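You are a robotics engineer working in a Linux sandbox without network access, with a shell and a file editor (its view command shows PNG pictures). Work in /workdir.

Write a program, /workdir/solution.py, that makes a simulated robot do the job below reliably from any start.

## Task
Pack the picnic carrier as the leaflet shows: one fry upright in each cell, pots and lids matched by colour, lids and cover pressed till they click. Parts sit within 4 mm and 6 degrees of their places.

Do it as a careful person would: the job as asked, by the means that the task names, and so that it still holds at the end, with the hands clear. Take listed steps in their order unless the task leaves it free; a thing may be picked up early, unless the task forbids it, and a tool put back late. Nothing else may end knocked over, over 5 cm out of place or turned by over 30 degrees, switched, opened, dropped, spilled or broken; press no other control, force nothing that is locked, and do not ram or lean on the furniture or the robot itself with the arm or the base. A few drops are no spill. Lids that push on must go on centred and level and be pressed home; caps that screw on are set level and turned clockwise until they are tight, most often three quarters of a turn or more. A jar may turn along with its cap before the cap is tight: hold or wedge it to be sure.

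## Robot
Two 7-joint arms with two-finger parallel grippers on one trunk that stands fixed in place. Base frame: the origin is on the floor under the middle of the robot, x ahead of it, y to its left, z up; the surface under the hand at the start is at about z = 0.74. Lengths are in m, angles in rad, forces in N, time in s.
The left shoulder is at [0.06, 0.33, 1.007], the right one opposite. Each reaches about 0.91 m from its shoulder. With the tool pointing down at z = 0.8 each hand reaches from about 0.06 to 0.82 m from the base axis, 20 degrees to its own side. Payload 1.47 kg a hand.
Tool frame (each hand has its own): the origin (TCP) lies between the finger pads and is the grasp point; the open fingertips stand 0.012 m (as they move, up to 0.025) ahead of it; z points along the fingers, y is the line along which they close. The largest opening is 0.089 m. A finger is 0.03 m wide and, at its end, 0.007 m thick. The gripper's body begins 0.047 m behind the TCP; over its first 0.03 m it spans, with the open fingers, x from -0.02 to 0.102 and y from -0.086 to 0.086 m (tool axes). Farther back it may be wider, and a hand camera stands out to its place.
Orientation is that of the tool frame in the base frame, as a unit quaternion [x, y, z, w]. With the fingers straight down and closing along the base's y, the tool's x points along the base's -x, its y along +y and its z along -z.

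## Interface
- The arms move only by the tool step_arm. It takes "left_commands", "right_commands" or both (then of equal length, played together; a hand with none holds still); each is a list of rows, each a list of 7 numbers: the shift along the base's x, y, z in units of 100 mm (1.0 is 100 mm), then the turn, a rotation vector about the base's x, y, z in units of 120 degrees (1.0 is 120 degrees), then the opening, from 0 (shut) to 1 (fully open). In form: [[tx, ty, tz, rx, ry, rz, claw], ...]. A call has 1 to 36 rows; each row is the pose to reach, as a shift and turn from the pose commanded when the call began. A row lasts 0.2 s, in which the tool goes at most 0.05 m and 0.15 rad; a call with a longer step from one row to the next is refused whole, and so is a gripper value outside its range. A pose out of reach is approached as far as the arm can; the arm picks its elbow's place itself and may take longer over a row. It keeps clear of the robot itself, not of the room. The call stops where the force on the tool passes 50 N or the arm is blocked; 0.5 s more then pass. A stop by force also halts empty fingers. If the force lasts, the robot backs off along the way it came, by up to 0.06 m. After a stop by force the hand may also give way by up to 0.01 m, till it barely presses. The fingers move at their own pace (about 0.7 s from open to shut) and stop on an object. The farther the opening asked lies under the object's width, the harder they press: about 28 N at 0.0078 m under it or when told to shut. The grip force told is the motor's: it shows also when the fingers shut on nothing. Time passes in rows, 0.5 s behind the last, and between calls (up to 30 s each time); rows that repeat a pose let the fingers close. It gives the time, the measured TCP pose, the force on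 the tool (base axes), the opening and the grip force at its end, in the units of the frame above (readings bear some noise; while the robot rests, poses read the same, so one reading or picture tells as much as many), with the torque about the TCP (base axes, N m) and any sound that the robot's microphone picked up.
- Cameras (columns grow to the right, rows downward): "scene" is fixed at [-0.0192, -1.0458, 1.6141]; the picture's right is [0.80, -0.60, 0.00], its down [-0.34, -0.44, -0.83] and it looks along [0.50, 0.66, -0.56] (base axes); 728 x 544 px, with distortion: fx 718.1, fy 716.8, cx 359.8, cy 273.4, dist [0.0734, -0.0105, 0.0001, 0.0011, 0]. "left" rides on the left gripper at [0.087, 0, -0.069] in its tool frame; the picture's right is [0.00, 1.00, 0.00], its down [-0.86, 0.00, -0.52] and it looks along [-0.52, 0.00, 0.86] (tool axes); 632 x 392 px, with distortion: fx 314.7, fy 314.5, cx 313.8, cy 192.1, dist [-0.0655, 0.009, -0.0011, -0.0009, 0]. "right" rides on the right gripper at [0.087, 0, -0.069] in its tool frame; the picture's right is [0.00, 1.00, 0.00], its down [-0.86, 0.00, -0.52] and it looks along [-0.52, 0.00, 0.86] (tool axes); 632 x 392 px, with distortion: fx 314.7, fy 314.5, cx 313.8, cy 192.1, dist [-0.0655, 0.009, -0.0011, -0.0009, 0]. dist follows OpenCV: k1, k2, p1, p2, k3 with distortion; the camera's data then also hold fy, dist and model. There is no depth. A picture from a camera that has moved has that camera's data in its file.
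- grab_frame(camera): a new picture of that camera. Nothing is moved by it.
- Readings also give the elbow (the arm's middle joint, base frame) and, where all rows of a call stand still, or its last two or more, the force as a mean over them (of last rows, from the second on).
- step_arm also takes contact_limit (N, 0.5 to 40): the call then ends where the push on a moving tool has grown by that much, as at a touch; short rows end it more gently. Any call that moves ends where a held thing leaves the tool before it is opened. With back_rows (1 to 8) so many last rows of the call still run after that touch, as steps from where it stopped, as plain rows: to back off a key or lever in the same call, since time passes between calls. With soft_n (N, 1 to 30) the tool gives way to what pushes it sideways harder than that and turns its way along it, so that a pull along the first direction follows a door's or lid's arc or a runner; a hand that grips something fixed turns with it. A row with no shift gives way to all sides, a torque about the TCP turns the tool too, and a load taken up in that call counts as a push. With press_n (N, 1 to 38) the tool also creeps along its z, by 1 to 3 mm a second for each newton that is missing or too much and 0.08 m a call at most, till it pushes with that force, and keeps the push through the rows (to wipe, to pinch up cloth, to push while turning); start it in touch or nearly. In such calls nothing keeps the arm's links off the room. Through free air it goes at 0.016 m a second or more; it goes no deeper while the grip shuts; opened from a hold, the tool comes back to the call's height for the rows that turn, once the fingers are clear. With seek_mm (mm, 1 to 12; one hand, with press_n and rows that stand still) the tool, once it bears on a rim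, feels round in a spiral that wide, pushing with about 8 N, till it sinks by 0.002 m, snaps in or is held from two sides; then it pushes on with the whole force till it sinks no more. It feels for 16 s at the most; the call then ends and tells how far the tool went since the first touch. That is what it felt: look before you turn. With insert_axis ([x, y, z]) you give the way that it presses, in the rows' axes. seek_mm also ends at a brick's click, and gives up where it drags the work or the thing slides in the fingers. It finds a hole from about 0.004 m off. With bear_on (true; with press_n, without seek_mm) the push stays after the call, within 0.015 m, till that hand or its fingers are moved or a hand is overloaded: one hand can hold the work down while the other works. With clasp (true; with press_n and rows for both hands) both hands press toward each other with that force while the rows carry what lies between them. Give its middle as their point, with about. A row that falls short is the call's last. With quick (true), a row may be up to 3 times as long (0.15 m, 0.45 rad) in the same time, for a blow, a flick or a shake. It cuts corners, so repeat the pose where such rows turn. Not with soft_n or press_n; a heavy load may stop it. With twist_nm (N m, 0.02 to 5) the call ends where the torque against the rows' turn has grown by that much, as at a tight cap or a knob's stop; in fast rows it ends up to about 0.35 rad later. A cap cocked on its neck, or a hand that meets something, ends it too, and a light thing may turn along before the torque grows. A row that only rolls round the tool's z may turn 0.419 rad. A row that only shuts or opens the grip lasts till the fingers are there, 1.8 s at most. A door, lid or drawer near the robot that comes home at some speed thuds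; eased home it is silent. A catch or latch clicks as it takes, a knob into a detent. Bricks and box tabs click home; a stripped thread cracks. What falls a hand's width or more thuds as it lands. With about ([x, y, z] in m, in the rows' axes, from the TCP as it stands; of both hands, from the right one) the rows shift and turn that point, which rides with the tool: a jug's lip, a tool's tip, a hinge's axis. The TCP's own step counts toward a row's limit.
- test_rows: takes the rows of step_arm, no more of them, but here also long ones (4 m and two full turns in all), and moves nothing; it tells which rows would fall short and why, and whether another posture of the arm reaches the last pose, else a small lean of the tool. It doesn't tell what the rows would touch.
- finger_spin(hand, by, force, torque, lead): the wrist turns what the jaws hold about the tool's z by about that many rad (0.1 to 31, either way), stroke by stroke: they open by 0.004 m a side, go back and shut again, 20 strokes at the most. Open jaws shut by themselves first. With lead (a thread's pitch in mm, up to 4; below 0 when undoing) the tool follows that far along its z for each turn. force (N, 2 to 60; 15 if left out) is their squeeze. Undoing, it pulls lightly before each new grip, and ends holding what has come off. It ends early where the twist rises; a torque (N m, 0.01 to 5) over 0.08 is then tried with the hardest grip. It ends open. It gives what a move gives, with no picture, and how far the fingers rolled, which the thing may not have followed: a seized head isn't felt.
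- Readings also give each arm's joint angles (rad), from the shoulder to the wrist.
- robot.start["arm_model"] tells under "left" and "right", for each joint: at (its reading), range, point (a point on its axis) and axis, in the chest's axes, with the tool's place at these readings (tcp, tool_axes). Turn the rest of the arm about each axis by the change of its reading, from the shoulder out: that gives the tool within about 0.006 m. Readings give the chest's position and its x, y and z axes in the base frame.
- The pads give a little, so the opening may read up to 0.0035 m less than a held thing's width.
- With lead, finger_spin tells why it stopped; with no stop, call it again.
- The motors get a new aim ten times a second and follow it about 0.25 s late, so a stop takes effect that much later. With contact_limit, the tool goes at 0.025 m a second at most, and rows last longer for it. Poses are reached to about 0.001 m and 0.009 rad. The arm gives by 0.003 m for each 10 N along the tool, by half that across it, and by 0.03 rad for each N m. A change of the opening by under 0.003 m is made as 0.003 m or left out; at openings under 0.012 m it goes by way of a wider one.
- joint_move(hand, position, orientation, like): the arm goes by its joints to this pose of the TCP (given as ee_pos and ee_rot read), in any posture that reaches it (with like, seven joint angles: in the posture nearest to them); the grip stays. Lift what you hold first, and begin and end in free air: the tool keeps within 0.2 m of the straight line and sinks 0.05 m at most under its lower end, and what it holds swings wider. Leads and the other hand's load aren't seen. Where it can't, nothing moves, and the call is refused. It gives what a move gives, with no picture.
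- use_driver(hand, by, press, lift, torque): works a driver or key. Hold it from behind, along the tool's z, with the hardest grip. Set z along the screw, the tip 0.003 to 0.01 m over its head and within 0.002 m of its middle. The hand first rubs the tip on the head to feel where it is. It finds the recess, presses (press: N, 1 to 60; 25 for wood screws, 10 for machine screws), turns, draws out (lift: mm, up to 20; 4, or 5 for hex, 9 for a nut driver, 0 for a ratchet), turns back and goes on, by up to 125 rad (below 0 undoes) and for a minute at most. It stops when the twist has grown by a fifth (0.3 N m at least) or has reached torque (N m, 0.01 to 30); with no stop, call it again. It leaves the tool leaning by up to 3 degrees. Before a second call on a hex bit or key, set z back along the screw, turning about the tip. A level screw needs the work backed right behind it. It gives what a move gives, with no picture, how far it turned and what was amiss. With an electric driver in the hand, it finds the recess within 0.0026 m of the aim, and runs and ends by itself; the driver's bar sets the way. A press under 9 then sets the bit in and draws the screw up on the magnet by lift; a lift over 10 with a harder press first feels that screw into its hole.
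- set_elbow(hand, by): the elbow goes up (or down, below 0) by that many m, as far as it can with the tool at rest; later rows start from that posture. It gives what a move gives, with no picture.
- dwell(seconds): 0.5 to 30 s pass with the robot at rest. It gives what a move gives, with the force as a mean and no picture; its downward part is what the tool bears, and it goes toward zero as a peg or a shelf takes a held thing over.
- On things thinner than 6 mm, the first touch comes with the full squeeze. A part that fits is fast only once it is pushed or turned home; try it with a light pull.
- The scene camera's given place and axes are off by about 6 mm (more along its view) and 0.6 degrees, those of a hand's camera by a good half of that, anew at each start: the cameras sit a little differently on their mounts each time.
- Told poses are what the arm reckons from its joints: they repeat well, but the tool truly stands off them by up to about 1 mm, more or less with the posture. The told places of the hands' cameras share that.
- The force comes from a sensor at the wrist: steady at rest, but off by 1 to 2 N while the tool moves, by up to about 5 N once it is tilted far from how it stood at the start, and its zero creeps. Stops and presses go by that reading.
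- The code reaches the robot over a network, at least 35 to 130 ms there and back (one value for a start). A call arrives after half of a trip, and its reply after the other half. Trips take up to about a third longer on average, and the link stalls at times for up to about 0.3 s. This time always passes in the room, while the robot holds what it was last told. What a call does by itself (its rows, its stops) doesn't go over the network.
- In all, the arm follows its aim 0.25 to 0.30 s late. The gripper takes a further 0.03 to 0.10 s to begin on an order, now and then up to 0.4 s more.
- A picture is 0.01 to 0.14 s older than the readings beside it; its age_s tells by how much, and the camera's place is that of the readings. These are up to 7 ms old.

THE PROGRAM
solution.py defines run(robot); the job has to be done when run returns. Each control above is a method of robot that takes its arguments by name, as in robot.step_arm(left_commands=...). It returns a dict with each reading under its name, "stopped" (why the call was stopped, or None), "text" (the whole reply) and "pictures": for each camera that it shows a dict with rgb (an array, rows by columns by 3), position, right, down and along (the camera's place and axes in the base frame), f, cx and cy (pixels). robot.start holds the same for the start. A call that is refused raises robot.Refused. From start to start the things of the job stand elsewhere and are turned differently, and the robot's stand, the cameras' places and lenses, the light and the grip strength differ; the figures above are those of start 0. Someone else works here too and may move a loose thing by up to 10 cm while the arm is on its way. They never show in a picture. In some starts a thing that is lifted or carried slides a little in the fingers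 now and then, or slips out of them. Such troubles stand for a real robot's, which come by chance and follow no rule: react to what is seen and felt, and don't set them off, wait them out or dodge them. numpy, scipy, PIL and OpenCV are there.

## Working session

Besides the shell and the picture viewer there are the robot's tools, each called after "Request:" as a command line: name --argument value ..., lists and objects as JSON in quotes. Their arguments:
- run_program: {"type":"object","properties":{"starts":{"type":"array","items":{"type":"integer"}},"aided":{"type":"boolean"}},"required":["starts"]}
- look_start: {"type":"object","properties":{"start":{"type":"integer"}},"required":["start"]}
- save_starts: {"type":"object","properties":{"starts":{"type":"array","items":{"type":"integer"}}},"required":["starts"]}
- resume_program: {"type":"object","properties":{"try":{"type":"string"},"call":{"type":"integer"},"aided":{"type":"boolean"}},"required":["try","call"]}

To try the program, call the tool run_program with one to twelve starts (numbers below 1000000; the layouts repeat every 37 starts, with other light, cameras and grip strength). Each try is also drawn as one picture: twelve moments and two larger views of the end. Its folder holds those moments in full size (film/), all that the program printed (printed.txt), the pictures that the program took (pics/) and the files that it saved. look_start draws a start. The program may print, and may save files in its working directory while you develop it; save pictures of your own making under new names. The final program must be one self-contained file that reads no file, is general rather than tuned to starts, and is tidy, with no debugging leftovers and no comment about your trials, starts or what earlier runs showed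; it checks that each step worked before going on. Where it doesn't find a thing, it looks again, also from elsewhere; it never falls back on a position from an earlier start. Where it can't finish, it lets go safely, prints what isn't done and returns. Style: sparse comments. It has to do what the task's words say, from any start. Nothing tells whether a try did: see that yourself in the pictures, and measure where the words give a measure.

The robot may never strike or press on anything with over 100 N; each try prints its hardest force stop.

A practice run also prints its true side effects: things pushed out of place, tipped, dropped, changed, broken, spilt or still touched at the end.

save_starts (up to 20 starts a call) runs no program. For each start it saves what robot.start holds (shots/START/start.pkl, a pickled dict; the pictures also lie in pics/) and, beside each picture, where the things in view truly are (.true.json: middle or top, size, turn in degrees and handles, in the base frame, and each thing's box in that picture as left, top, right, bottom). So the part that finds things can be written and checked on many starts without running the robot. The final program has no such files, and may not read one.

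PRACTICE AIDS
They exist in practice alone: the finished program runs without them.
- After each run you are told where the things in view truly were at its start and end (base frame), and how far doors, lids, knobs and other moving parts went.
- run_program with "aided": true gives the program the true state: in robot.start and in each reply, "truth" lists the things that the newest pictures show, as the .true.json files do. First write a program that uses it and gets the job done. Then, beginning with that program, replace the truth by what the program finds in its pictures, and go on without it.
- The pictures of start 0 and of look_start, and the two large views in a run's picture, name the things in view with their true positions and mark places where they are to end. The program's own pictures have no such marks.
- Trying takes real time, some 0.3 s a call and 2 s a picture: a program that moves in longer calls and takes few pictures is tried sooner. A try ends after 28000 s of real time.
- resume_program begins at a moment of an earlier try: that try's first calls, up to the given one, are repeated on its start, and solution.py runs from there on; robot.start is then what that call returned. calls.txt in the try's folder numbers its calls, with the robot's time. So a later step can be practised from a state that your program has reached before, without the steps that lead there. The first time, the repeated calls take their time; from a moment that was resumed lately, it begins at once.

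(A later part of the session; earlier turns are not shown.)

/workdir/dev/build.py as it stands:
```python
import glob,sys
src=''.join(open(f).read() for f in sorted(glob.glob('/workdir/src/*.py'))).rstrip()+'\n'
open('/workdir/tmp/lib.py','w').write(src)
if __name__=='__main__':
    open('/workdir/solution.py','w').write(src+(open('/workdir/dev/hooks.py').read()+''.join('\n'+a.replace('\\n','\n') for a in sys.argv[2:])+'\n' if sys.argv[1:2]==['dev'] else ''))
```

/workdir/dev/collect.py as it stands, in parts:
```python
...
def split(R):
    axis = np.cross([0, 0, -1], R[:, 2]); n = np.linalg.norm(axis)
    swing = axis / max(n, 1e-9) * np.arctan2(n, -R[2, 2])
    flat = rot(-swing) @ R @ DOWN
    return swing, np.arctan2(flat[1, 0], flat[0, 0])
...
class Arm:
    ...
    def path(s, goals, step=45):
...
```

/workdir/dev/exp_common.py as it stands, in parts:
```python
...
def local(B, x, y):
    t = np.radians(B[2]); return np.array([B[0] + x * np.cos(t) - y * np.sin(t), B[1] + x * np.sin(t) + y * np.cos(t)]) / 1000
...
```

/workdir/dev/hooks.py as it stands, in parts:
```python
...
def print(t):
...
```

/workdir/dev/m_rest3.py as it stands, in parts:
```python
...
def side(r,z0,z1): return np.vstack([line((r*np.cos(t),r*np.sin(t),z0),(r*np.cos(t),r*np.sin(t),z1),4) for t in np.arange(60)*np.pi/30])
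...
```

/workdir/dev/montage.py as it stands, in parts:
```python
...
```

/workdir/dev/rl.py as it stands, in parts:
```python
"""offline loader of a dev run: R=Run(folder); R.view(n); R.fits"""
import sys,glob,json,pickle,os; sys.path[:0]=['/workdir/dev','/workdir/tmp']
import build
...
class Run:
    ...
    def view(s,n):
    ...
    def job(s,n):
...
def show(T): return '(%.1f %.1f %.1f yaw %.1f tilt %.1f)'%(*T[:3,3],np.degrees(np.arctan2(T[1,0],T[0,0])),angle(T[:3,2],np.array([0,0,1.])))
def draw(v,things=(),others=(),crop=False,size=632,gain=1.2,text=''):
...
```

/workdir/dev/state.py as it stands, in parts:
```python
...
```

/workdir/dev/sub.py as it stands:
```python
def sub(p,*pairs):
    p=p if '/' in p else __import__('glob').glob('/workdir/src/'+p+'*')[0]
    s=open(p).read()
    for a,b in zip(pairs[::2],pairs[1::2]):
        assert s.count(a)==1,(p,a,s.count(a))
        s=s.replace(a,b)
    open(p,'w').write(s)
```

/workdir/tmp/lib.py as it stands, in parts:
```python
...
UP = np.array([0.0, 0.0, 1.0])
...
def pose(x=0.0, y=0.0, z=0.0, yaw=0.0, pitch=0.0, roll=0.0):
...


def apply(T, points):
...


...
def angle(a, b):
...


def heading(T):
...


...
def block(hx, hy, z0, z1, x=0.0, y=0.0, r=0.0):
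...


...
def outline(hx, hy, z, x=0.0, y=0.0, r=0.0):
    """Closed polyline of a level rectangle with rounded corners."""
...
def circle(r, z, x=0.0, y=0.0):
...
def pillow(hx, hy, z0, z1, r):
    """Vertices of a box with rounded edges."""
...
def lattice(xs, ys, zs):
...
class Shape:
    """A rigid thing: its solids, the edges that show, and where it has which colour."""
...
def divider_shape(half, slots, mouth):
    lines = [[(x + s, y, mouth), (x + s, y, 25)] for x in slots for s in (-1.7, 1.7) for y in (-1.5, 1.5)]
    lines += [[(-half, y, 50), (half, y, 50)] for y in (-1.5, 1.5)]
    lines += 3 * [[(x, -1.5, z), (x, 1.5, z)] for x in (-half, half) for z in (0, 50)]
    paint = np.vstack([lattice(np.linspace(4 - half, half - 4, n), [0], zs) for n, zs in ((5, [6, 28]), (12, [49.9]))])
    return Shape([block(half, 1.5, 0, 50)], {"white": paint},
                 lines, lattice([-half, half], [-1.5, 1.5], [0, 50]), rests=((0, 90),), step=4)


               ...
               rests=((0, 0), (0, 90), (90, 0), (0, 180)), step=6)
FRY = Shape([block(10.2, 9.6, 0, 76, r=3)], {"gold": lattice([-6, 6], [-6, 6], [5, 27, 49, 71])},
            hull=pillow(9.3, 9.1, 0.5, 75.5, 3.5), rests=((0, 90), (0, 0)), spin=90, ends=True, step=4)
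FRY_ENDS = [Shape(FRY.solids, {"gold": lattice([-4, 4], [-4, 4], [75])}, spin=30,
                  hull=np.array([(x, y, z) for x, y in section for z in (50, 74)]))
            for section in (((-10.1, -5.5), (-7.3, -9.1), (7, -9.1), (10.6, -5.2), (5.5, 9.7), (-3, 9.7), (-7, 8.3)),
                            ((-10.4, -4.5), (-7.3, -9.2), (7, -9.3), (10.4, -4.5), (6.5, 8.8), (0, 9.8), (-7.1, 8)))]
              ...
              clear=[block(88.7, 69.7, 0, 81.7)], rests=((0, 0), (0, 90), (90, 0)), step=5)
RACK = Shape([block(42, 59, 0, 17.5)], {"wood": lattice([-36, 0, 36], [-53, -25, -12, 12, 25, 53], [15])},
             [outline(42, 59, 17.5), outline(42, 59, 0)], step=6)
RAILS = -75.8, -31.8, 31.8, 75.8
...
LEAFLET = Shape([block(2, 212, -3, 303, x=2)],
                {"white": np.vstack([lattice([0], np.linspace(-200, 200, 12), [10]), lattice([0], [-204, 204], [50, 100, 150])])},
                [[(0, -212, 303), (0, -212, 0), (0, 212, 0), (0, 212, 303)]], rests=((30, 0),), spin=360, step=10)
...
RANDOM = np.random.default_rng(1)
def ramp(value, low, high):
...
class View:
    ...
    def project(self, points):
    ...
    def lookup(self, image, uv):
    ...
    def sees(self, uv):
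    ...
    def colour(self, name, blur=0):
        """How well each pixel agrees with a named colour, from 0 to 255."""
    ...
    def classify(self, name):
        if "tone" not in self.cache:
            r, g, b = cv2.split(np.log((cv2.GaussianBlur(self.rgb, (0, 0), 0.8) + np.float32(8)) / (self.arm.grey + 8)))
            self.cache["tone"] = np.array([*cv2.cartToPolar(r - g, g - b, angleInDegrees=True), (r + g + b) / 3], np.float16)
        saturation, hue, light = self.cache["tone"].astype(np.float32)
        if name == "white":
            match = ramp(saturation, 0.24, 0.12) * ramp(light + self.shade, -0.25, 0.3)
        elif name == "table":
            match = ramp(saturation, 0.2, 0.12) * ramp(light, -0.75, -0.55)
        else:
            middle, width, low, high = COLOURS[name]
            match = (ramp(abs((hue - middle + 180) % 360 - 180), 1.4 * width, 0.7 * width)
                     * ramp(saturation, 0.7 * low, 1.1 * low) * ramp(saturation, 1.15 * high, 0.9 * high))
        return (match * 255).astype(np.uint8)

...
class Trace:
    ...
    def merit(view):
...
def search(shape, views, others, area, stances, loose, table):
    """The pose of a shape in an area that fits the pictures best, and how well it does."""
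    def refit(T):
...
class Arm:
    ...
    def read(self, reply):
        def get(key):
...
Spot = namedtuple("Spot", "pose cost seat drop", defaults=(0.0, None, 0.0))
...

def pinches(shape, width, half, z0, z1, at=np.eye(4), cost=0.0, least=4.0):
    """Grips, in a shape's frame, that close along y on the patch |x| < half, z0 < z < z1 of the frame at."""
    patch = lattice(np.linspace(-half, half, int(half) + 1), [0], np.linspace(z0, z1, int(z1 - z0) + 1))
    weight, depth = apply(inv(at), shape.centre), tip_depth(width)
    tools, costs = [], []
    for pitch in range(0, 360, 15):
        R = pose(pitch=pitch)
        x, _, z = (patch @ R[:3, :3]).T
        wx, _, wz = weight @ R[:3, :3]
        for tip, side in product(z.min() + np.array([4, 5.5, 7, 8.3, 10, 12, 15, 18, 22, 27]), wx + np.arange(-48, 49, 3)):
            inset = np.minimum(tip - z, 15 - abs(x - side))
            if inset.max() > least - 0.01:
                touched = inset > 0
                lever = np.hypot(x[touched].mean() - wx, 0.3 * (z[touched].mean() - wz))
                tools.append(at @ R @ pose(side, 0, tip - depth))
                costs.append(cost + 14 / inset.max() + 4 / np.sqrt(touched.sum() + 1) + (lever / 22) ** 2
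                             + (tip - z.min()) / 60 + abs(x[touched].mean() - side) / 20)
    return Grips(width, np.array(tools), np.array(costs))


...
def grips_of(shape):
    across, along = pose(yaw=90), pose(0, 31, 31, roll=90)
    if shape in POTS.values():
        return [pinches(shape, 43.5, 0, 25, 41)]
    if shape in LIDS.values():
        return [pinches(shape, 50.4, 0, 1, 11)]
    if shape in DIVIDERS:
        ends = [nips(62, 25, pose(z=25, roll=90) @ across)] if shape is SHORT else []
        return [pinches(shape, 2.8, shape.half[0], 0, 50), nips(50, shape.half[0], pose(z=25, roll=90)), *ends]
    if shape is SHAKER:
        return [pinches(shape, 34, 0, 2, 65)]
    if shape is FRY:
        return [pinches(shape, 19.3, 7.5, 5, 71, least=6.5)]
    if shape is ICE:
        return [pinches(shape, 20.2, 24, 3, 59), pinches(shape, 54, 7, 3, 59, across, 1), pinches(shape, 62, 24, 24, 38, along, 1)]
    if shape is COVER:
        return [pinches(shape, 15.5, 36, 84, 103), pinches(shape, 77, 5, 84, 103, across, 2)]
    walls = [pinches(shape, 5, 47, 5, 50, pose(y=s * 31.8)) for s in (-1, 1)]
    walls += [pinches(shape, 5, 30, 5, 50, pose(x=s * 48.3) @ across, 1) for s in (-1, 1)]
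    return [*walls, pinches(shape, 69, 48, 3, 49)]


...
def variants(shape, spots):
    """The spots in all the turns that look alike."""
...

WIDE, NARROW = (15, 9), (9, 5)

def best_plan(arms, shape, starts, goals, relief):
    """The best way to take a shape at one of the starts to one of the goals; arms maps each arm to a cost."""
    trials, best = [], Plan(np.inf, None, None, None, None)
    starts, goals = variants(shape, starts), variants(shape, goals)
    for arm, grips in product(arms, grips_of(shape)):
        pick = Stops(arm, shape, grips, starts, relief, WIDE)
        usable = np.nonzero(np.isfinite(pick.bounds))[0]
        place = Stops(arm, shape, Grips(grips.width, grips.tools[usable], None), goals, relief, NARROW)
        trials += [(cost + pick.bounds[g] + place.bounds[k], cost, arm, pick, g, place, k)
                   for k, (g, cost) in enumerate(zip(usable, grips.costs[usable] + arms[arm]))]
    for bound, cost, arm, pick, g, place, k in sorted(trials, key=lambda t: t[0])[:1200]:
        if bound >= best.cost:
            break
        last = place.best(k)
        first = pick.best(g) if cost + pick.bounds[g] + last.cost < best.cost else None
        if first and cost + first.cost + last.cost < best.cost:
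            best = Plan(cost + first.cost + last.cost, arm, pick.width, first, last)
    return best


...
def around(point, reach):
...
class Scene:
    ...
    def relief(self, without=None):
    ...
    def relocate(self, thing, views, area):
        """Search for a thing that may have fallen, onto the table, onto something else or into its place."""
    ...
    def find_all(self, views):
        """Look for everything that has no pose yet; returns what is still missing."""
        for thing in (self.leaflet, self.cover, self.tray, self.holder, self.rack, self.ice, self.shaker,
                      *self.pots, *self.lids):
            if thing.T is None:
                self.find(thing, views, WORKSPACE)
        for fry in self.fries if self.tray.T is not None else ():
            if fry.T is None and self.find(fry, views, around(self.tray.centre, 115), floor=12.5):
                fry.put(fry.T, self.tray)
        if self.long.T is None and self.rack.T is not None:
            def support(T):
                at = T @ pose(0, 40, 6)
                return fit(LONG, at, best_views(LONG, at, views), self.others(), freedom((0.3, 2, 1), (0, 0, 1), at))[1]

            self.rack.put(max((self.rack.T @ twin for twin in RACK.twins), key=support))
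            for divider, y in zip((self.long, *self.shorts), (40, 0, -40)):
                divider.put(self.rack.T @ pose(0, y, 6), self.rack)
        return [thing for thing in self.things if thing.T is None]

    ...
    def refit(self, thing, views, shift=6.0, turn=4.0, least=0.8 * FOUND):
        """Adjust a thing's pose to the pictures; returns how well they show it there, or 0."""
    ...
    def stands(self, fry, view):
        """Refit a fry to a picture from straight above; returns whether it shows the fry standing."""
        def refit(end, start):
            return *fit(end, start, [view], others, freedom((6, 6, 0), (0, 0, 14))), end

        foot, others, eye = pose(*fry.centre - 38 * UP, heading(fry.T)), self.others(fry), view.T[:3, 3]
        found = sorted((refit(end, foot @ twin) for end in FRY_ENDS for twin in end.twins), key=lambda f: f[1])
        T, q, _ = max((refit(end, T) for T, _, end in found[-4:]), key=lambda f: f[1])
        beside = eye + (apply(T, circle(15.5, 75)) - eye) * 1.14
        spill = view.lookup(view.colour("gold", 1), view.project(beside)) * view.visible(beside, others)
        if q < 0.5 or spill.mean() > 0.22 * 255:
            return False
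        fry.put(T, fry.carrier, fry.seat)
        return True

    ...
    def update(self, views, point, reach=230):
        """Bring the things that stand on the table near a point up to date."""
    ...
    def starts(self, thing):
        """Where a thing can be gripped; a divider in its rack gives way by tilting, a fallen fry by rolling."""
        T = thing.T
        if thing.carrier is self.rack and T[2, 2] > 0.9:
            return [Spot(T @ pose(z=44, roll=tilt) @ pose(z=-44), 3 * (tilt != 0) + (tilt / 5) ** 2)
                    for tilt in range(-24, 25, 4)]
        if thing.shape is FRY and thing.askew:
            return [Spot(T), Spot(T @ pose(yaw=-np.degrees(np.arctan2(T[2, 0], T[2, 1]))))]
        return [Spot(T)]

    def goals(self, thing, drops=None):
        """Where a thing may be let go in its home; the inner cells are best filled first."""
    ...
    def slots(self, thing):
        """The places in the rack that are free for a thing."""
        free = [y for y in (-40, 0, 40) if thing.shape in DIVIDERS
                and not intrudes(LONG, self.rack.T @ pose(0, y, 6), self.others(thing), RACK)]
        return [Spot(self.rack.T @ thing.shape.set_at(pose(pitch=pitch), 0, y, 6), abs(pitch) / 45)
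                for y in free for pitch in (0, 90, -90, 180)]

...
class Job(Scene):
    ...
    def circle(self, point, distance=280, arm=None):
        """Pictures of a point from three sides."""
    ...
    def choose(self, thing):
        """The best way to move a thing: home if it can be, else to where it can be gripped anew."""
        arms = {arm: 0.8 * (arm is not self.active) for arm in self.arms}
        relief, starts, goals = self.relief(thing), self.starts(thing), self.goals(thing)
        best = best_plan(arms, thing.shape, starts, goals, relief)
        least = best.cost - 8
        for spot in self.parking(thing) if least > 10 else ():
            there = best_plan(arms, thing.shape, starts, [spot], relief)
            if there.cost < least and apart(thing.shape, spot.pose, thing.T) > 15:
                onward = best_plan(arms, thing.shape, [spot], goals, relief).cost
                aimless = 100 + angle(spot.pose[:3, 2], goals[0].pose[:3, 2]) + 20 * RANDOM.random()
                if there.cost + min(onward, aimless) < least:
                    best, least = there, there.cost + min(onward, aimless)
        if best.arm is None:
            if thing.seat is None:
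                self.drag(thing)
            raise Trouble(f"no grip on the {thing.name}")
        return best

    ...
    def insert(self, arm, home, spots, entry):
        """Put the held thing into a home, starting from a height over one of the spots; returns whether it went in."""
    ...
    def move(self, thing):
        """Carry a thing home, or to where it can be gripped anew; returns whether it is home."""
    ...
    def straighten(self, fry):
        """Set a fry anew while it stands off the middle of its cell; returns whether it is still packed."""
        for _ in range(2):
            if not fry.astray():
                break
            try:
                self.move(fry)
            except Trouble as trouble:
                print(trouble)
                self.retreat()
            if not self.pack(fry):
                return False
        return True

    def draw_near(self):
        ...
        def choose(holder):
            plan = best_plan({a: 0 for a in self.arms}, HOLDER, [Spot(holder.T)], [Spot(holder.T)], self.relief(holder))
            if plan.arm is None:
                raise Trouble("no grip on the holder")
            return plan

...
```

```bash
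cd /workdir; cat > tmp/e.py <<'E'
import sys; sys.path.insert(0,'/workdir/dev')
from sub import sub
sub('10','''FRY = Shape([block(10.2, 9.6, 0, 76, r=3)], {"gold": lattice([-6, 6], [-6, 6], [5, 27, 49, 71])},
            hull=pillow(9.3, 9.1, 0.5, 75.5, 3.5), rests=((0, 90), (0, 0)), spin=90, ends=True, step=4)
''','''FRY = Shape([block(9.6, 10.2, 0, 76, r=3)], {"gold": lattice([-6, 6], [-6, 6], [5, 27, 49, 71])},
            hull=pillow(9.1, 9.3, 0.5, 75.5, 3.5), rests=((90, 0), (0, 0)), spin=90, ends=True, step=4)
# A fry seen from either end: only the faces across its x are parallel.
''','hull=np.array([(x, y, z) for x, y in section','hull=np.array([(-x, y, z) for y, x in section')
sub('40','at=np.eye(4), cost=0.0, least=4.0):','at=np.eye(4), cost=0.0, least=4.0, pitches=range(0, 360, 15)):',
'    for pitch in range(0, 360, 15):\n        R','    for pitch in pitches:\n        R',
'return [pinches(shape, 19.3, 7.5, 5, 71, least=6.5)]','''endwise = pinches(shape, 19.3, 7.5, 2, 74, cost=0.5, least=6.5, pitches=(-15, 0, 15, 165, 180, 195))
        return [pinches(shape, 19.3, 7.5, 5, 71, least=6.5), endwise]''',
'WIDE, NARROW = (15, 9), (9, 5)','WIDE, NARROW = (15, 9, 5), (9, 5)',
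'    starts, goals = variants(shape, starts), variants(shape, goals)\n','    goals = variants(shape, goals)\n')
sub('50','''        foot, others, eye = pose(*fry.centre - 38 * UP, heading(fry.T)), self.others(fry), view.T[:3, 3]
        found = sorted((refit(end, foot @ twin) for end in FRY_ENDS for twin in end.twins), key=lambda f: f[1])
        T, q, _ = max((refit(end, T) for T, _, end in found[-4:]), key=lambda f: f[1])
''','''        def merit(found):
            turn = heading(inv(foot) @ found[0])
            return found[1] - 0.004 * abs((turn + 45) % 90 - 45) - 0.06 * (45 < turn % 180 < 135)

        foot, others, eye = pose(*fry.centre - 38 * UP, heading(fry.T)), self.others(fry), view.T[:3, 3]
        found = sorted((refit(end, foot @ twin) for end in FRY_ENDS for twin in end.twins), key=merit)
        T, q, _ = max((refit(end, T) for T, _, end in found[-4:]), key=merit)
''','''        T = thing.T
        if thing.carrier is self.rack and T[2, 2] > 0.9:
            return [Spot(T @ pose(z=44, roll=tilt) @ pose(z=-44), 3 * (tilt != 0) + (tilt / 5) ** 2)
                    for tilt in range(-24, 25, 4)]
        if thing.shape is FRY and thing.askew:
            return [Spot(T), Spot(T @ pose(yaw=-np.degrees(np.arctan2(T[2, 0], T[2, 1]))))]
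        return [Spot(T)]
''','''        T, spots = thing.T, [Spot(thing.T)]
        if thing.shape is FRY and thing.seat is not None:
            return [Spot(T @ pose(yaw=yaw)) for yaw in (-90, 90)]
        if thing.carrier is self.rack and T[2, 2] > 0.9:
            spots = [Spot(T @ pose(z=44, roll=tilt) @ pose(z=-44), 3 * (tilt != 0) + (tilt / 5) ** 2)
                     for tilt in range(-24, 25, 4)]
        if thing.shape is FRY and thing.askew:
            spots.append(Spot(T @ pose(yaw=-np.degrees(np.arctan2(T[2, 0], T[2, 1])))))
        return variants(thing.shape, spots)
''')
sub('60','onward = best_plan(arms, thing.shape, [spot], goals, relief).cost','onward = best_plan(arms, thing.shape, variants(thing.shape, [spot]), goals, relief).cost',
'''                self.move(fry)
''','''                if self.move(fry):
                    fry.local = fry.local @ pose(yaw=90)  # it was held by its parallel faces
''',
'HOLDER, [Spot(holder.T)], [Spot(holder.T)]','HOLDER, self.starts(holder), [Spot(holder.T)]')
E
python tmp/e.py; python dev/build.py dev; cat > tmp/s2.py <<'E'
import sys,time; sys.path.insert(0,'/workdir/dev')
from rl import *
import re
def lean(T): return np.copysign(angle(T[:3,2],np.array([0,0,-1.])),T[2,0])
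for r in sys.argv[1:]:
    R=Run(r); out=[]
    ns=[int(m[1]) for l in open(R.folder+'/log.txt') if (m:=re.search(r'^\[(\d+).*inspect fry',l))]
    n=ns[-1]; j=R.job(n)
    for f in j.fries:
        if f.seat is None: continue
        # old frames have x wide
        f.local=f.local@pose(yaw=90); t=time.time()
        p=best_plan({a:0 for a in j.arms},FRY,j.starts(f),j.goals(f),j.relief(f)); off=inv(f.seats[f.seat])@f.local
        out.append('s%d off(%.1f %.1f) flat%s: '%(f.seat,*off[:2,3],'xy'[int(abs(f.local[1,0])>.7)])+('NONE' if p.arm is None else '%s %.1f lean %.0f/%.0f open %.0f drop %d'%(p.arm.side[0],p.cost,lean(p.pick.tool),lean(p.place.tool),p.pick.opening,p.place.spot.drop)))
    print(r[4:],' | '.join(out))
E
python tmp/s2.py 022_start1{13,17,20,21,22,25,26,30,31}
```

```text
start113 s2 off(0.1 0.2) flatx: r 7.2 lean -0/0 open 24 drop 0 | s4 off(-0.5 1.5) flatx: l 6.1 lean 0/-0 open 28 drop 0 | s5 off(1.5 -2.0) flaty: r 11.5 lean 0/-0 open 24 drop 0 | s0 off(-0.7 2.7) flaty: r 6.4 lean 0/0 open 24 drop 0 | s1 off(1.5 1.7) flatx: r 6.8 lean -0/-0 open 24 drop 0 | s3 off(-0.1 0.1) flatx: l 6.1 lean 0/-0 open 28 drop 0
start117 s2 off(-0.6 1.0) flaty: l 6.1 lean -0/-0 open 28 drop 0 | s0 off(-0.4 -0.9) flaty: r 7.4 lean 0/-0 open 24 drop 0 | s3 off(1.6 2.2) flaty: l 7.1 lean -0/-0 open 28 drop 0 | s5 off(0.2 -0.9) flaty: l 7.1 lean 0/-0 open 24 drop 0 | s1 off(0.6 -2.5) flatx: l 6.4 lean -0/-0 open 24 drop 0 | s4 off(-0.6 -0.9) flaty: l 8.1 lean -0/-0 open 24 drop 0
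start120 s2 off(-0.5 2.7) flaty: l 9.2 lean 0/-0 open 24 drop 0 | s5 off(1.5 0.6) flatx: l 6.2 lean -0/0 open 28 drop 0 | s4 off(-1.9 -0.9) flatx: l 10.0 lean 0/-0 open 24 drop 0 | s3 off(-2.3 -0.1) flatx: l 7.1 lean -0/-0 open 28 drop 0 | s1 off(-0.2 1.6) flatx: l 5.3 lean -0/-0 open 28 drop 0 | s0 off(1.7 0.7) flaty: r 5.4 lean 0/0 open 28 drop 0
start121 s2 off(2.6 -0.4) flatx: l 8.1 lean 0/0 open 24 drop 0 | s0 off(0.5 2.3) flatx: r 8.4 lean 0/-0 open 24 drop 0 | s1 off(0.5 1.2) flatx: l 7.4 lean 0/0 open 24 drop 0 | s3 off(1.2 0.0) flatx: l 7.2 lean 0/0 open 24 drop 0 | s5 off(0.9 -0.5) flatx: l 7.2 lean -0/0 open 28 drop 0 | s4 off(-1.0 0.3) flatx: l 10.2 lean -0/0 open 24 drop 0
start122 s0 off(-1.9 -0.1) flatx: l 7.8 lean 15/15 open 24 drop 4 | s1 off(0.6 -1.5) flaty: l 8.4 lean 0/-0 open 28 drop 0 | s3 off(0.5 -0.6) flaty: l 8.1 lean 15/15 open 24 drop 0 | s2 off(-1.4 -0.5) flatx: l 9.4 lean 15/15 open 24 drop 4 | s5 off(-0.4 -0.2) flaty: l 6.6 lean -0/0 open 28 drop 0 | s4 off(0.8 -0.8) flatx: l 6.7 lean 0/-0 open 28 drop 0
start125 s0 off(-2.6 -0.9) flatx: r 7.9 lean 0/0 open 24 drop 0 | s3 off(-0.2 -0.9) flaty: r 6.1 lean 0/0 open 28 drop 0 | s4 off(-0.8 -0.7) flatx: l 6.0 lean 0/0 open 28 drop 0 | s2 off(-1.5 -0.8) flatx: r 8.2 lean 0/0 open 24 drop 0 | s5 off(-1.9 -1.5) flatx: l 9.2 lean -0/-0 open 24 drop 0 | s1 off(1.5 -1.3) flaty: r 7.3 lean 0/0 open 24 drop 0
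start126 s0 off(-0.4 0.4) flaty: l 6.9 lean 0/-0 open 24 drop 0 | s4 off(3.1 -1.0) flatx: l 7.0 lean -0/-0 open 28 drop 0 | s3 off(-0.3 1.3) flaty: l 9.2 lean 15/15 open 24 drop 0 | s2 off(-0.7 1.5) flaty: l 8.2 lean 15/15 open 24 drop 0 | s1 off(-1.8 -0.7) flaty: l 8.4 lean 15/15 open 24 drop 0 | s5 off(0.0 0.0) flatx: l 6.2 lean -0/0 open 28 drop 0
start130 s4 off(1.8 0.1) flatx: r 6.2 lean -0/-0 open 28 drop 0 | s1 off(1.3 0.1) flatx: l 5.4 lean -0/-0 open 28 drop 0 | s5 off(2.3 1.3) flatx: l 7.2 lean -0/-0 open 28 drop 0 | s2 off(0.3 0.6) flatx: l 6.2 lean -0/-0 open 28 drop 0 | s3 off(-0.5 1.2) flatx: l 6.2 lean -0/-0 open 28 drop 0 | s0 off(1.0 0.3) flaty: r 6.4 lean -0/-0 open 24 drop 0
start131 s4 off(-0.2 -1.3) flatx: l 6.1 lean -0/-0 open 28 drop 0 | s5 off(-2.5 0.2) flatx: l 9.2 lean 0/0 open 24 drop 0 | s0 off(-1.0 -0.7) flatx: r 5.4 lean -0/-0 open 28 drop 0 | s1 off(0.4 0.5) flatx: l 9.4 lean 0/0 open 24 drop 0 | s3 off(0.4 0.6) flatx: l 6.5 lean -0/-0 open 28 drop 0 | s2 off(-1.9 0.0) flatx: l 7.1 lean -0/-0 open 28 drop 0
```

```bash
cd /workdir; cat > dev/cases.py <<'E'
"""first searches after a drop: cases(prefixes, word) yields (label, job, thing, views, true centre)"""
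import sys,time,re; sys.path.insert(0,'/workdir/dev')
from rl import *
KEY={'fry':'zucchini fry','white pot':'mayonnaise pot','purple pot':'horseradish pot','yellow pot':'mustard pot','white lid':'white pot lid','purple lid':'purple pot lid','yellow lid':'yellow pot lid','shaker':'shaker','holder':'holder','cover':'cover'}
def cases(pres,word='',only=None,after=('left the fingers',)):
    for f in sorted(g for p in pres for g in glob.glob('/workdir/runs/%s*/log.txt'%p)):
        R=None; last=''
        for l in open(f):
            if 'TROUBLE' in l: last=l
            m=re.search(r'^\[(\d+) \d+s\] RECOVER (.*)',l)
            if m and word in m[2] and any(a in last for a in after):
                last=''; R=R or Run(os.path.dirname(f)); ns=[n for n in sorted(R.meta) if n>int(m[1])][:3]; name=m[2].strip()
                if len(ns)<3: continue
                label='%s:%d'%(os.path.basename(R.folder),ns[-1])
                if only and not any(o in label for o in only): continue
                j=R.job(ns[-1]); t=next(t for t in j.things if t.name==name and t.T is None); views=[R.view(n) for n in ns]
                C=views[1].T; t.last=C[:3,3]+C[:3,2]*(j.floor+20-C[2,3])/C[2,2]
                known=[o.centre for o in j.things if o.name==name and o.T is not None]
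                tr=[u for n in ns for u in R.meta[n]['truth'] or [] if 'centre' in u and KEY.get(name,name) in u['name'] and all(norm(np.array(u['centre'])*1000-k)>9 for k in known)]
                yield label,j,t,views,(tr[-1] if tr else None)
if __name__=='__main__':
    ims=[]
    for label,j,t,views,tr in cases(sys.argv[1].split(','),sys.argv[2],sys.argv[3:]):
        t0=time.time(); j.update(views,t.last); q=j.relocate(t,views,around(t.last,190))
        print(label,t.name,'q %.2f'%q,show(t.T) if q else '','seat %s'%t.seat if t.seat is not None else 'rack' if t.carrier is j.rack else '','| err %.1f tilt %s'%(norm(t.centre-np.array(tr['centre'])*1000) if q else -1,tr.get('tilt')) if tr else '','%.0fs'%(time.time()-t0),flush=True)
        if q: ims.append(np.hstack([draw(v,[(t.shape,t.T)],j.others(t),crop=True,size=140,text=label[9:]) for v in views]))
    if ims:
        ims+=[ims[0]*0]*(-len(ims)%3); cv2.imwrite('/workdir/tmp/o.png',np.vstack([np.hstack(ims[i:i+3]) for i in range(0,len(ims),3)]))
E
python dev/cases.py 018,019,020,021,022 divider
```

```text
018_start5:287 long divider q 0.76 (651.6 146.7 741.1 yaw 11.6 tilt 90.0)  | err 0.5 tilt 90 3s
019_start5:287 long divider q 0.64 (607.8 157.7 741.3 yaw -5.0 tilt 70.6)  | err 0.5 tilt 70 12s
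020_start5:287 long divider q 0.65 (525.8 146.0 741.2 yaw 18.3 tilt 90.0)  | err 0.8 tilt 90 11s
020_start5:383 short divider q 0.57 (548.3 106.8 741.1 yaw -174.0 tilt 90.0)  | err 0.5 tilt 90 11s
021_start1:903 long divider q 0.60 (554.7 117.3 746.4 yaw -89.2 tilt 0.4) rack | err 3.3 tilt 0 11s
021_start1:977 short divider q 0.00   | err -1.0 tilt 0 11s
021_start16:799 long divider q 0.00   | err -1.0 tilt 90 10s
021_start16:910 short divider q 0.73 (564.7 128.2 749.9 yaw -173.1 tilt 0.2) seat 1 | err 1.1 tilt 0 11s
021_start26:410 short divider q 0.00   | err -1.0 tilt 0 9s
021_start3:398 short divider q 0.82 (526.0 -2.8 739.8 yaw 151.5 tilt 65.2)  | err 1.7 tilt 66 11s
021_start34:586 short divider q 0.47 (662.2 269.1 747.8 yaw -75.1 tilt 0.5) rack | err 20.2 tilt 0 10s
021_start8:441 short divider q 0.71 (614.0 194.7 741.8 yaw 178.0 tilt 90.0)  | err 0.8 tilt 90 4s
022_start128:367 long divider q 0.82 (682.9 146.5 761.1 yaw -145.0 tilt 90.4)   13s
```

```bash
cd /workdir; cat > tmp/plate.py <<'E'
import sys,time; sys.path.insert(0,'/workdir/dev')
from cases import *
def plain(view):
    return np.maximum(view.colour("table"), view.colour("white"))
def strays(view, others):
    """Edges beside plain colour that no known thing accounts for, as complex numbers of twice their angle."""
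    soft = np.log(cv2.GaussianBlur(view.rgb, (0, 0), 1) + np.float32(40))
    slope = ((cv2.Sobel(soft, -1, 1, 0) + 1j * cv2.Sobel(soft, -1, 0, 1)) ** 2).mean(2) / 64
    weight = cv2.dilate(plain(view), np.ones((5, 5)))
    for shape, T in others:
        for u, v in view.project(view.edges(shape, T, [o for o in others if o[1] is not T])[0]).astype(int).tolist():
            cv2.circle(weight, (u, v), 3, 0, -1)
    pixels = np.stack(np.meshgrid(*map(np.arange, view.size)), -1)
    return slope / (abs(slope) + 0.015 ** 2) * weight / 255 * view.sees(pixels)

def plates(shape, views, others, area, floor, N=400000):
    corners = np.array([(-1, 0, -1), (1, 0, -1), (1, 0, 1), (-1, 0, 1)]) * shape.half
    along = np.linspace(0.1, 0.9, 5)
    edges = [strays(v, others) for v in views]
    def merit(R, middle, maps):
        points = (R @ corners.T).swapaxes(1, 2) + middle[:, None]
        total, length, inside = 0, 1, 0
        for view, (image, pl) in zip(views, maps):
            uv = view.project(points).astype(np.float32)
            side = np.roll(uv, -1, 1) - uv
            found = view.lookup(image, uv[:, :, None] + side[:, :, None] * along[:, None]).mean(2)
            way = side[..., 0] + 1j * side[..., 1]
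            size = abs(way) + 1e-3
            total = total + (np.clip(-(found * way.conj() ** 2).real / size ** 2, 0, 1) ** 0.5 * size).sum(1)
            length = length + size.sum(1)
            inside = inside + view.lookup(pl, 0.5 * uv + 0.5 * uv.mean(1, keepdims=True)).mean(1)
        return total / length * (inside / 255 / len(views))
    def maps(s): return [(gaussian_filter(e, s).astype(np.complex64) * s / 1.6, cv2.blur(plain(v), (5, 5))) for e, v in zip(edges, views)]
    n = N
    R = Rotation.from_euler("ZXY", np.c_[RANDOM.uniform(0, 360, n), RANDOM.uniform(0, 100, n).clip(0, 90), RANDOM.choice([0, 90], n)], degrees=True).as_matrix()
    middle = np.c_[RANDOM.uniform(*area[:2], n), RANDOM.uniform(*area[2:], n), floor + abs(R[:, 2]) @ shape.half + RANDOM.choice([0, 0, 0, 10, 18, 18, 30, 42, 56], n)]
    m = maps(7); sc = np.hstack([merit(R[i:i + 20000], middle[i:i + 20000], m) for i in range(0, n, 20000)])
    for keep, s, size in ((3000, 6, 6), (1500, 5, 5), (600, 4, 3.5), (300, 3, 2.5), (200, 2, 1.5), (200, 2, 1)):
        top = np.argsort(-sc)[:keep]; R, middle = R[top], middle[top]; m = maps(s); sc = merit(R, middle, m)
        for _ in range(24):
            R2 = Rotation.from_rotvec(RANDOM.normal(0, size / 50, (keep, 3))).as_matrix() @ R; m2 = middle + RANDOM.normal(0, size * 0.6, (keep, 3))
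            s2 = merit(R2, m2, m); b = s2 > sc; R[b], middle[b], sc[b] = R2[b], m2[b], s2[b]
    out = []
    for i in np.argsort(-sc):
        T = np.eye(4); T[:3, :3] = R[i]; T[:3, 3] = middle[i] - R[i] @ shape.centre
        if all(norm(middle[i] - apply(o, shape.centre)) > 8 for o, _ in out): out.append((T, sc[i]))
    return out[:4], edges
from scipy.ndimage import gaussian_filter
if __name__=='__main__':
    ims=[]
    for label,j,t,views,tr in cases(sys.argv[1].split(','),'divider',sys.argv[2:]):
        t0=time.time(); j.update(views,t.last); others=j.others(t)
        out,edges=plates(t.shape,views,others,around(t.last,130),j.floor)
        print(label,t.name[:5],' '.join('%.2f(%.0f)'%(s,norm(apply(T,t.shape.centre)-np.array(tr['centre'])*1000) if tr else -1) for T,s in out),'%.0fs'%(time.time()-t0),flush=True)
        ims.append(cv2.resize((abs(edges[1])*255).astype(np.uint8),(420,260)))
    ims+=[ims[0]*0]*(-len(ims)%3); cv2.imwrite('/workdir/tmp/o.png',np.vstack([np.hstack(ims[i:i+3]) for i in range(0,min(len(ims),9),3)]))
E
python tmp/plate.py 018,019,020,021,022
```

```text
018_start5:287 long  0.84(1) 4s
019_start5:287 long  0.77(1) 0.66(8) 0.60(199) 0.57(226) 4s
020_start5:287 long  0.64(10) 0.64(22) 0.62(30) 0.61(166) 5s
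020_start5:383 short 0.75(2) 4s
021_start1:903 long  0.73(119) 0.72(126) 0.71(123) 0.70(129) 5s
021_start1:977 short 0.63(166) 0.63(170) 0.62(166) 0.61(160) 4s
021_start16:799 long  0.68(1) 0.67(10) 0.57(124) 0.56(115) 4s
021_start16:910 short 0.75(86) 0.69(66) 0.58(75) 4s
021_start26:410 short 0.74(122) 0.73(117) 0.72(112) 0.72(123) 4s
021_start3:398 short 0.74(0) 0.67(239) 0.63(221) 0.62(211) 4s
021_start34:586 short 0.77(137) 0.75(154) 0.75(117) 0.75(106) 3s
021_start8:441 short 0.87(2) 0.75(133) 0.74(134) 0.74(128) 4s
022_start128:367 long  0.75(-1) 0.74(-1) 0.72(-1) 0.71(-1) 4s
```

View /workdir/tmp/o.png

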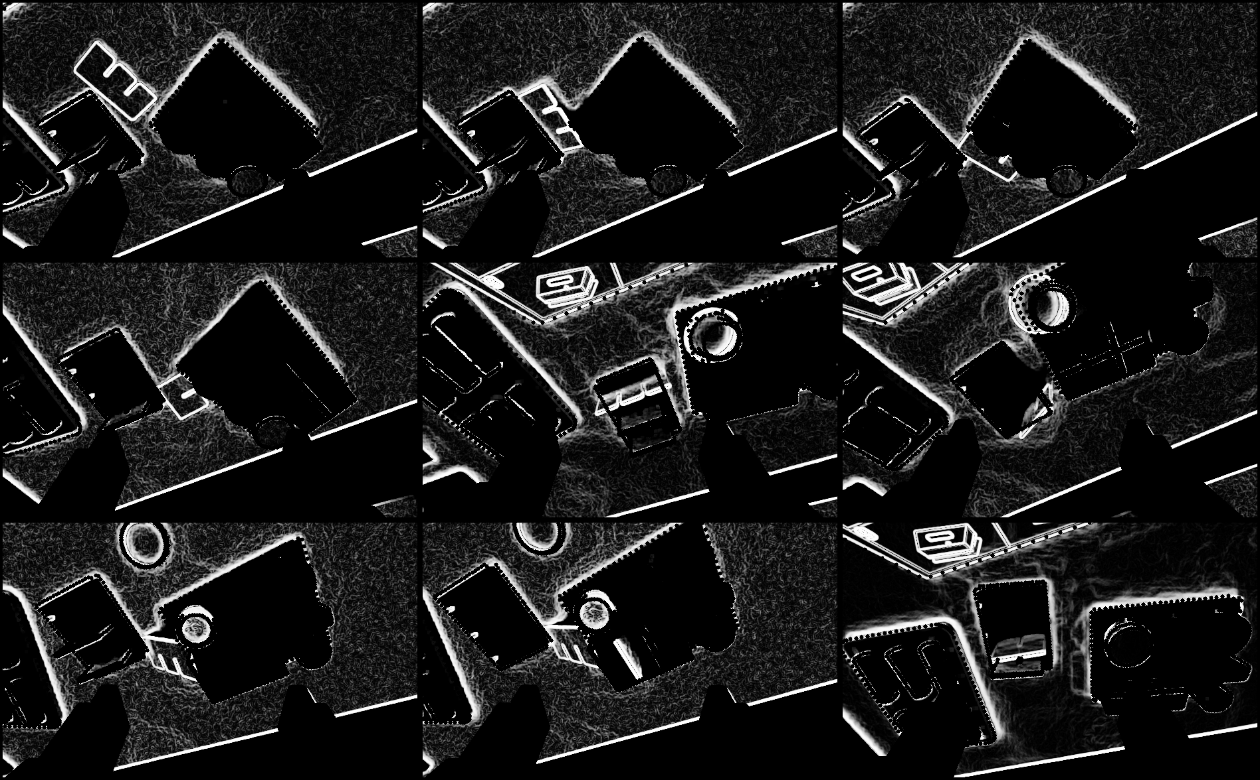

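```bash
cd /workdir; cat > tmp/s3.py <<'E'
import sys; sys.path.insert(0,'/workdir/dev')
from rl import *
ims=[]
for r,n in (('021_start1',971),('021_start1',900),('021_start26',407),('021_start34',583),('021_start16',907),('022_start128',364)):
    R=Run(r); v=R.view(n); v.colour('white'); s,h,l=v.cache['tone'].astype(np.float32)
    rack=next(T for a,b,T in R.meta[n]['things'] if a=='rack'); u,w=v.project(rack[:3,3]).astype(int)
    def crop(im): return cv2.resize(cv2.getRectSubPix(im,(170,170),(float(u),float(w))),(210,210))
    ims.append(np.vstack([crop(v.rgb[...,::-1].copy()),crop(cv2.applyColorMap(np.clip(s*510,0,255).astype(np.uint8),cv2.COLORMAP_JET)),crop(cv2.applyColorMap(np.clip((l+1)*150,0,255).astype(np.uint8),cv2.COLORMAP_JET))]))
cv2.imwrite('tmp/o.png',np.hstack(ims))
E
python tmp/s3.py
```

```text
(no output)
```

View /workdir/tmp/o.png

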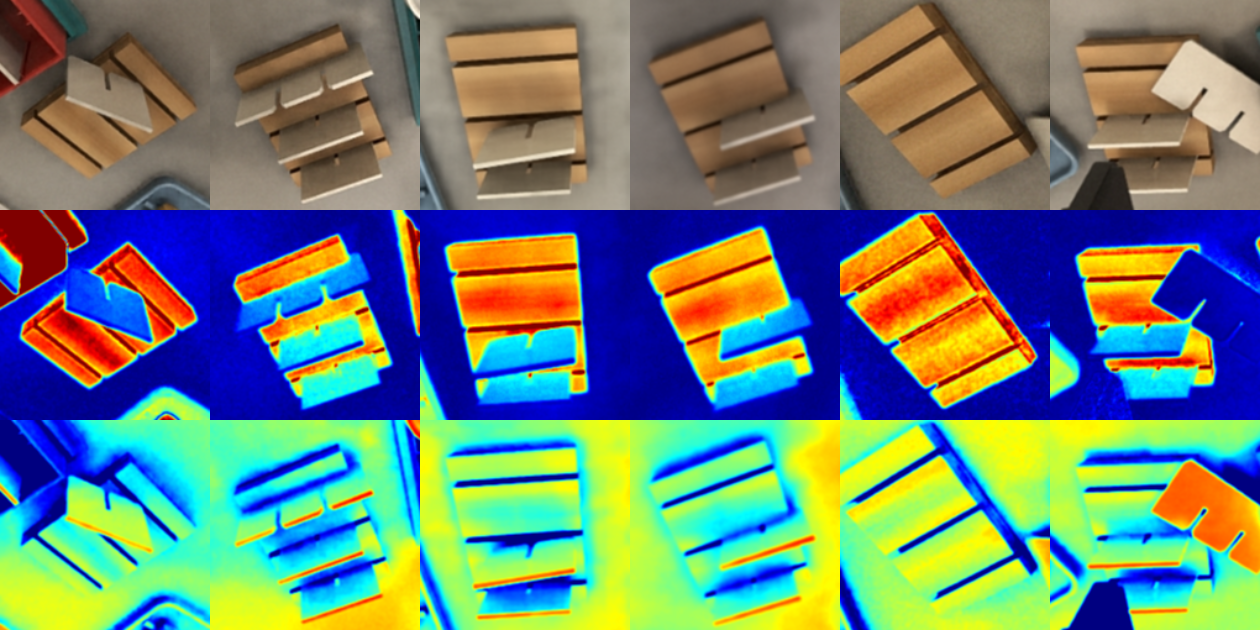

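```bash
cd /workdir; cat > tmp/e.py <<'E'
import sys; sys.path.insert(0,'/workdir/dev')
from sub import sub
sub('20','''        elif name == "table":
''','''        elif name == "pale":
            match = ramp(saturation, 0.3, 0.2) * ramp(light, -1.2, -0.9)
        elif name == "card":
            return np.maximum(self.colour("white"), self.colour("pale") // 2)
        elif name == "table":
''')
sub('10','return Shape([block(half, 1.5, 0, 50)], {"white": paint},','return Shape([block(half, 1.5, 0, 50)], {"card": paint},',
'''[outline(42, 59, 17.5), outline(42, 59, 0)], step=6)''','''[outline(42, 59, 17.5), outline(42, 59, 0),
              *([(-42, y + s, 17.5), (42, y + s, 17.5)] for y in SLOTS for s in (-2.2, 2.2))], step=6)''',
'RACK = Shape(','SLOTS = 40, 0, -40\nRACK = Shape(')
sub('50','zip((self.long, *self.shorts), (40, 0, -40))','zip((self.long, *self.shorts), SLOTS)','for y in (-40, 0, 40) if','for y in SLOTS if')
s=open('/workdir/tmp/plate.py').read()
a=s.index('def plain('); b=s.index('def plates(')
s=s[:a]+'''def plain(view): return view.colour("pale")
def strays(view, others):
    """Sharp edges beside pale colour that no known thing accounts for, as complex numbers of twice their angle."""
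    soft = np.log(cv2.GaussianBlur(view.rgb, (0, 0), 1) + np.float32(40))
    slope = ((cv2.Sobel(soft, -1, 1, 0) + 1j * cv2.Sobel(soft, -1, 0, 1)) ** 2).mean(2) / 64
    size = abs(slope) ** 0.5
    sharp = np.maximum(size - cv2.blur(size, (9, 9)), 0)
    weight = cv2.dilate(plain(view), np.ones((5, 5)))
    for shape, T in others:
        if shape is LEAFLET:
            cv2.fillConvexPoly(weight, cv2.convexHull(view.project(apply(T, shape.corners)).astype(np.int32)), 0)
        for u, v in view.project(view.edges(shape, T, [o for o in others if o[1] is not T])[0]).astype(int).tolist():
            cv2.circle(weight, (u, v), 3, 0, -1)
    pixels = np.stack(np.meshgrid(*map(np.arange, view.size)), -1)
    return slope / (abs(slope) + 1e-9) * ramp(sharp, 0.003, 0.012) * weight / 255 * view.sees(pixels)

'''+s[b:].replace('s / 1.6','s / 1.2')
open('/workdir/tmp/plate.py','w').write(s)
E
python tmp/e.py; python dev/build.py dev; python tmp/plate.py 018,019,020,021,022
```

```text
018_start5:287 long  0.82(1) 5s
019_start5:287 long  0.70(1) 0.58(218) 0.56(214) 0.55(213) 4s
020_start5:287 long  0.60(10) 0.58(143) 0.58(164) 0.58(141) 5s
020_start5:383 short 0.75(2) 6s
021_start1:903 long  0.61(132) 0.61(146) 0.60(149) 0.60(157) 5s
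021_start1:977 short 0.67(1) 0.52(12) 0.49(143) 0.47(144) 5s
021_start16:799 long  0.68(1) 0.61(11) 0.54(26) 0.49(15) 6s
021_start16:910 short 0.68(87) 0.64(66) 6s
021_start26:410 short 0.63(2) 0.57(102) 0.54(134) 0.54(9) 6s
021_start3:398 short 0.74(1) 5s
021_start34:586 short 0.53(7) 0.47(14) 0.44(27) 0.43(17) 5s
021_start8:441 short 0.88(2) 5s
022_start128:367 long  0.73(-1) 4s
```

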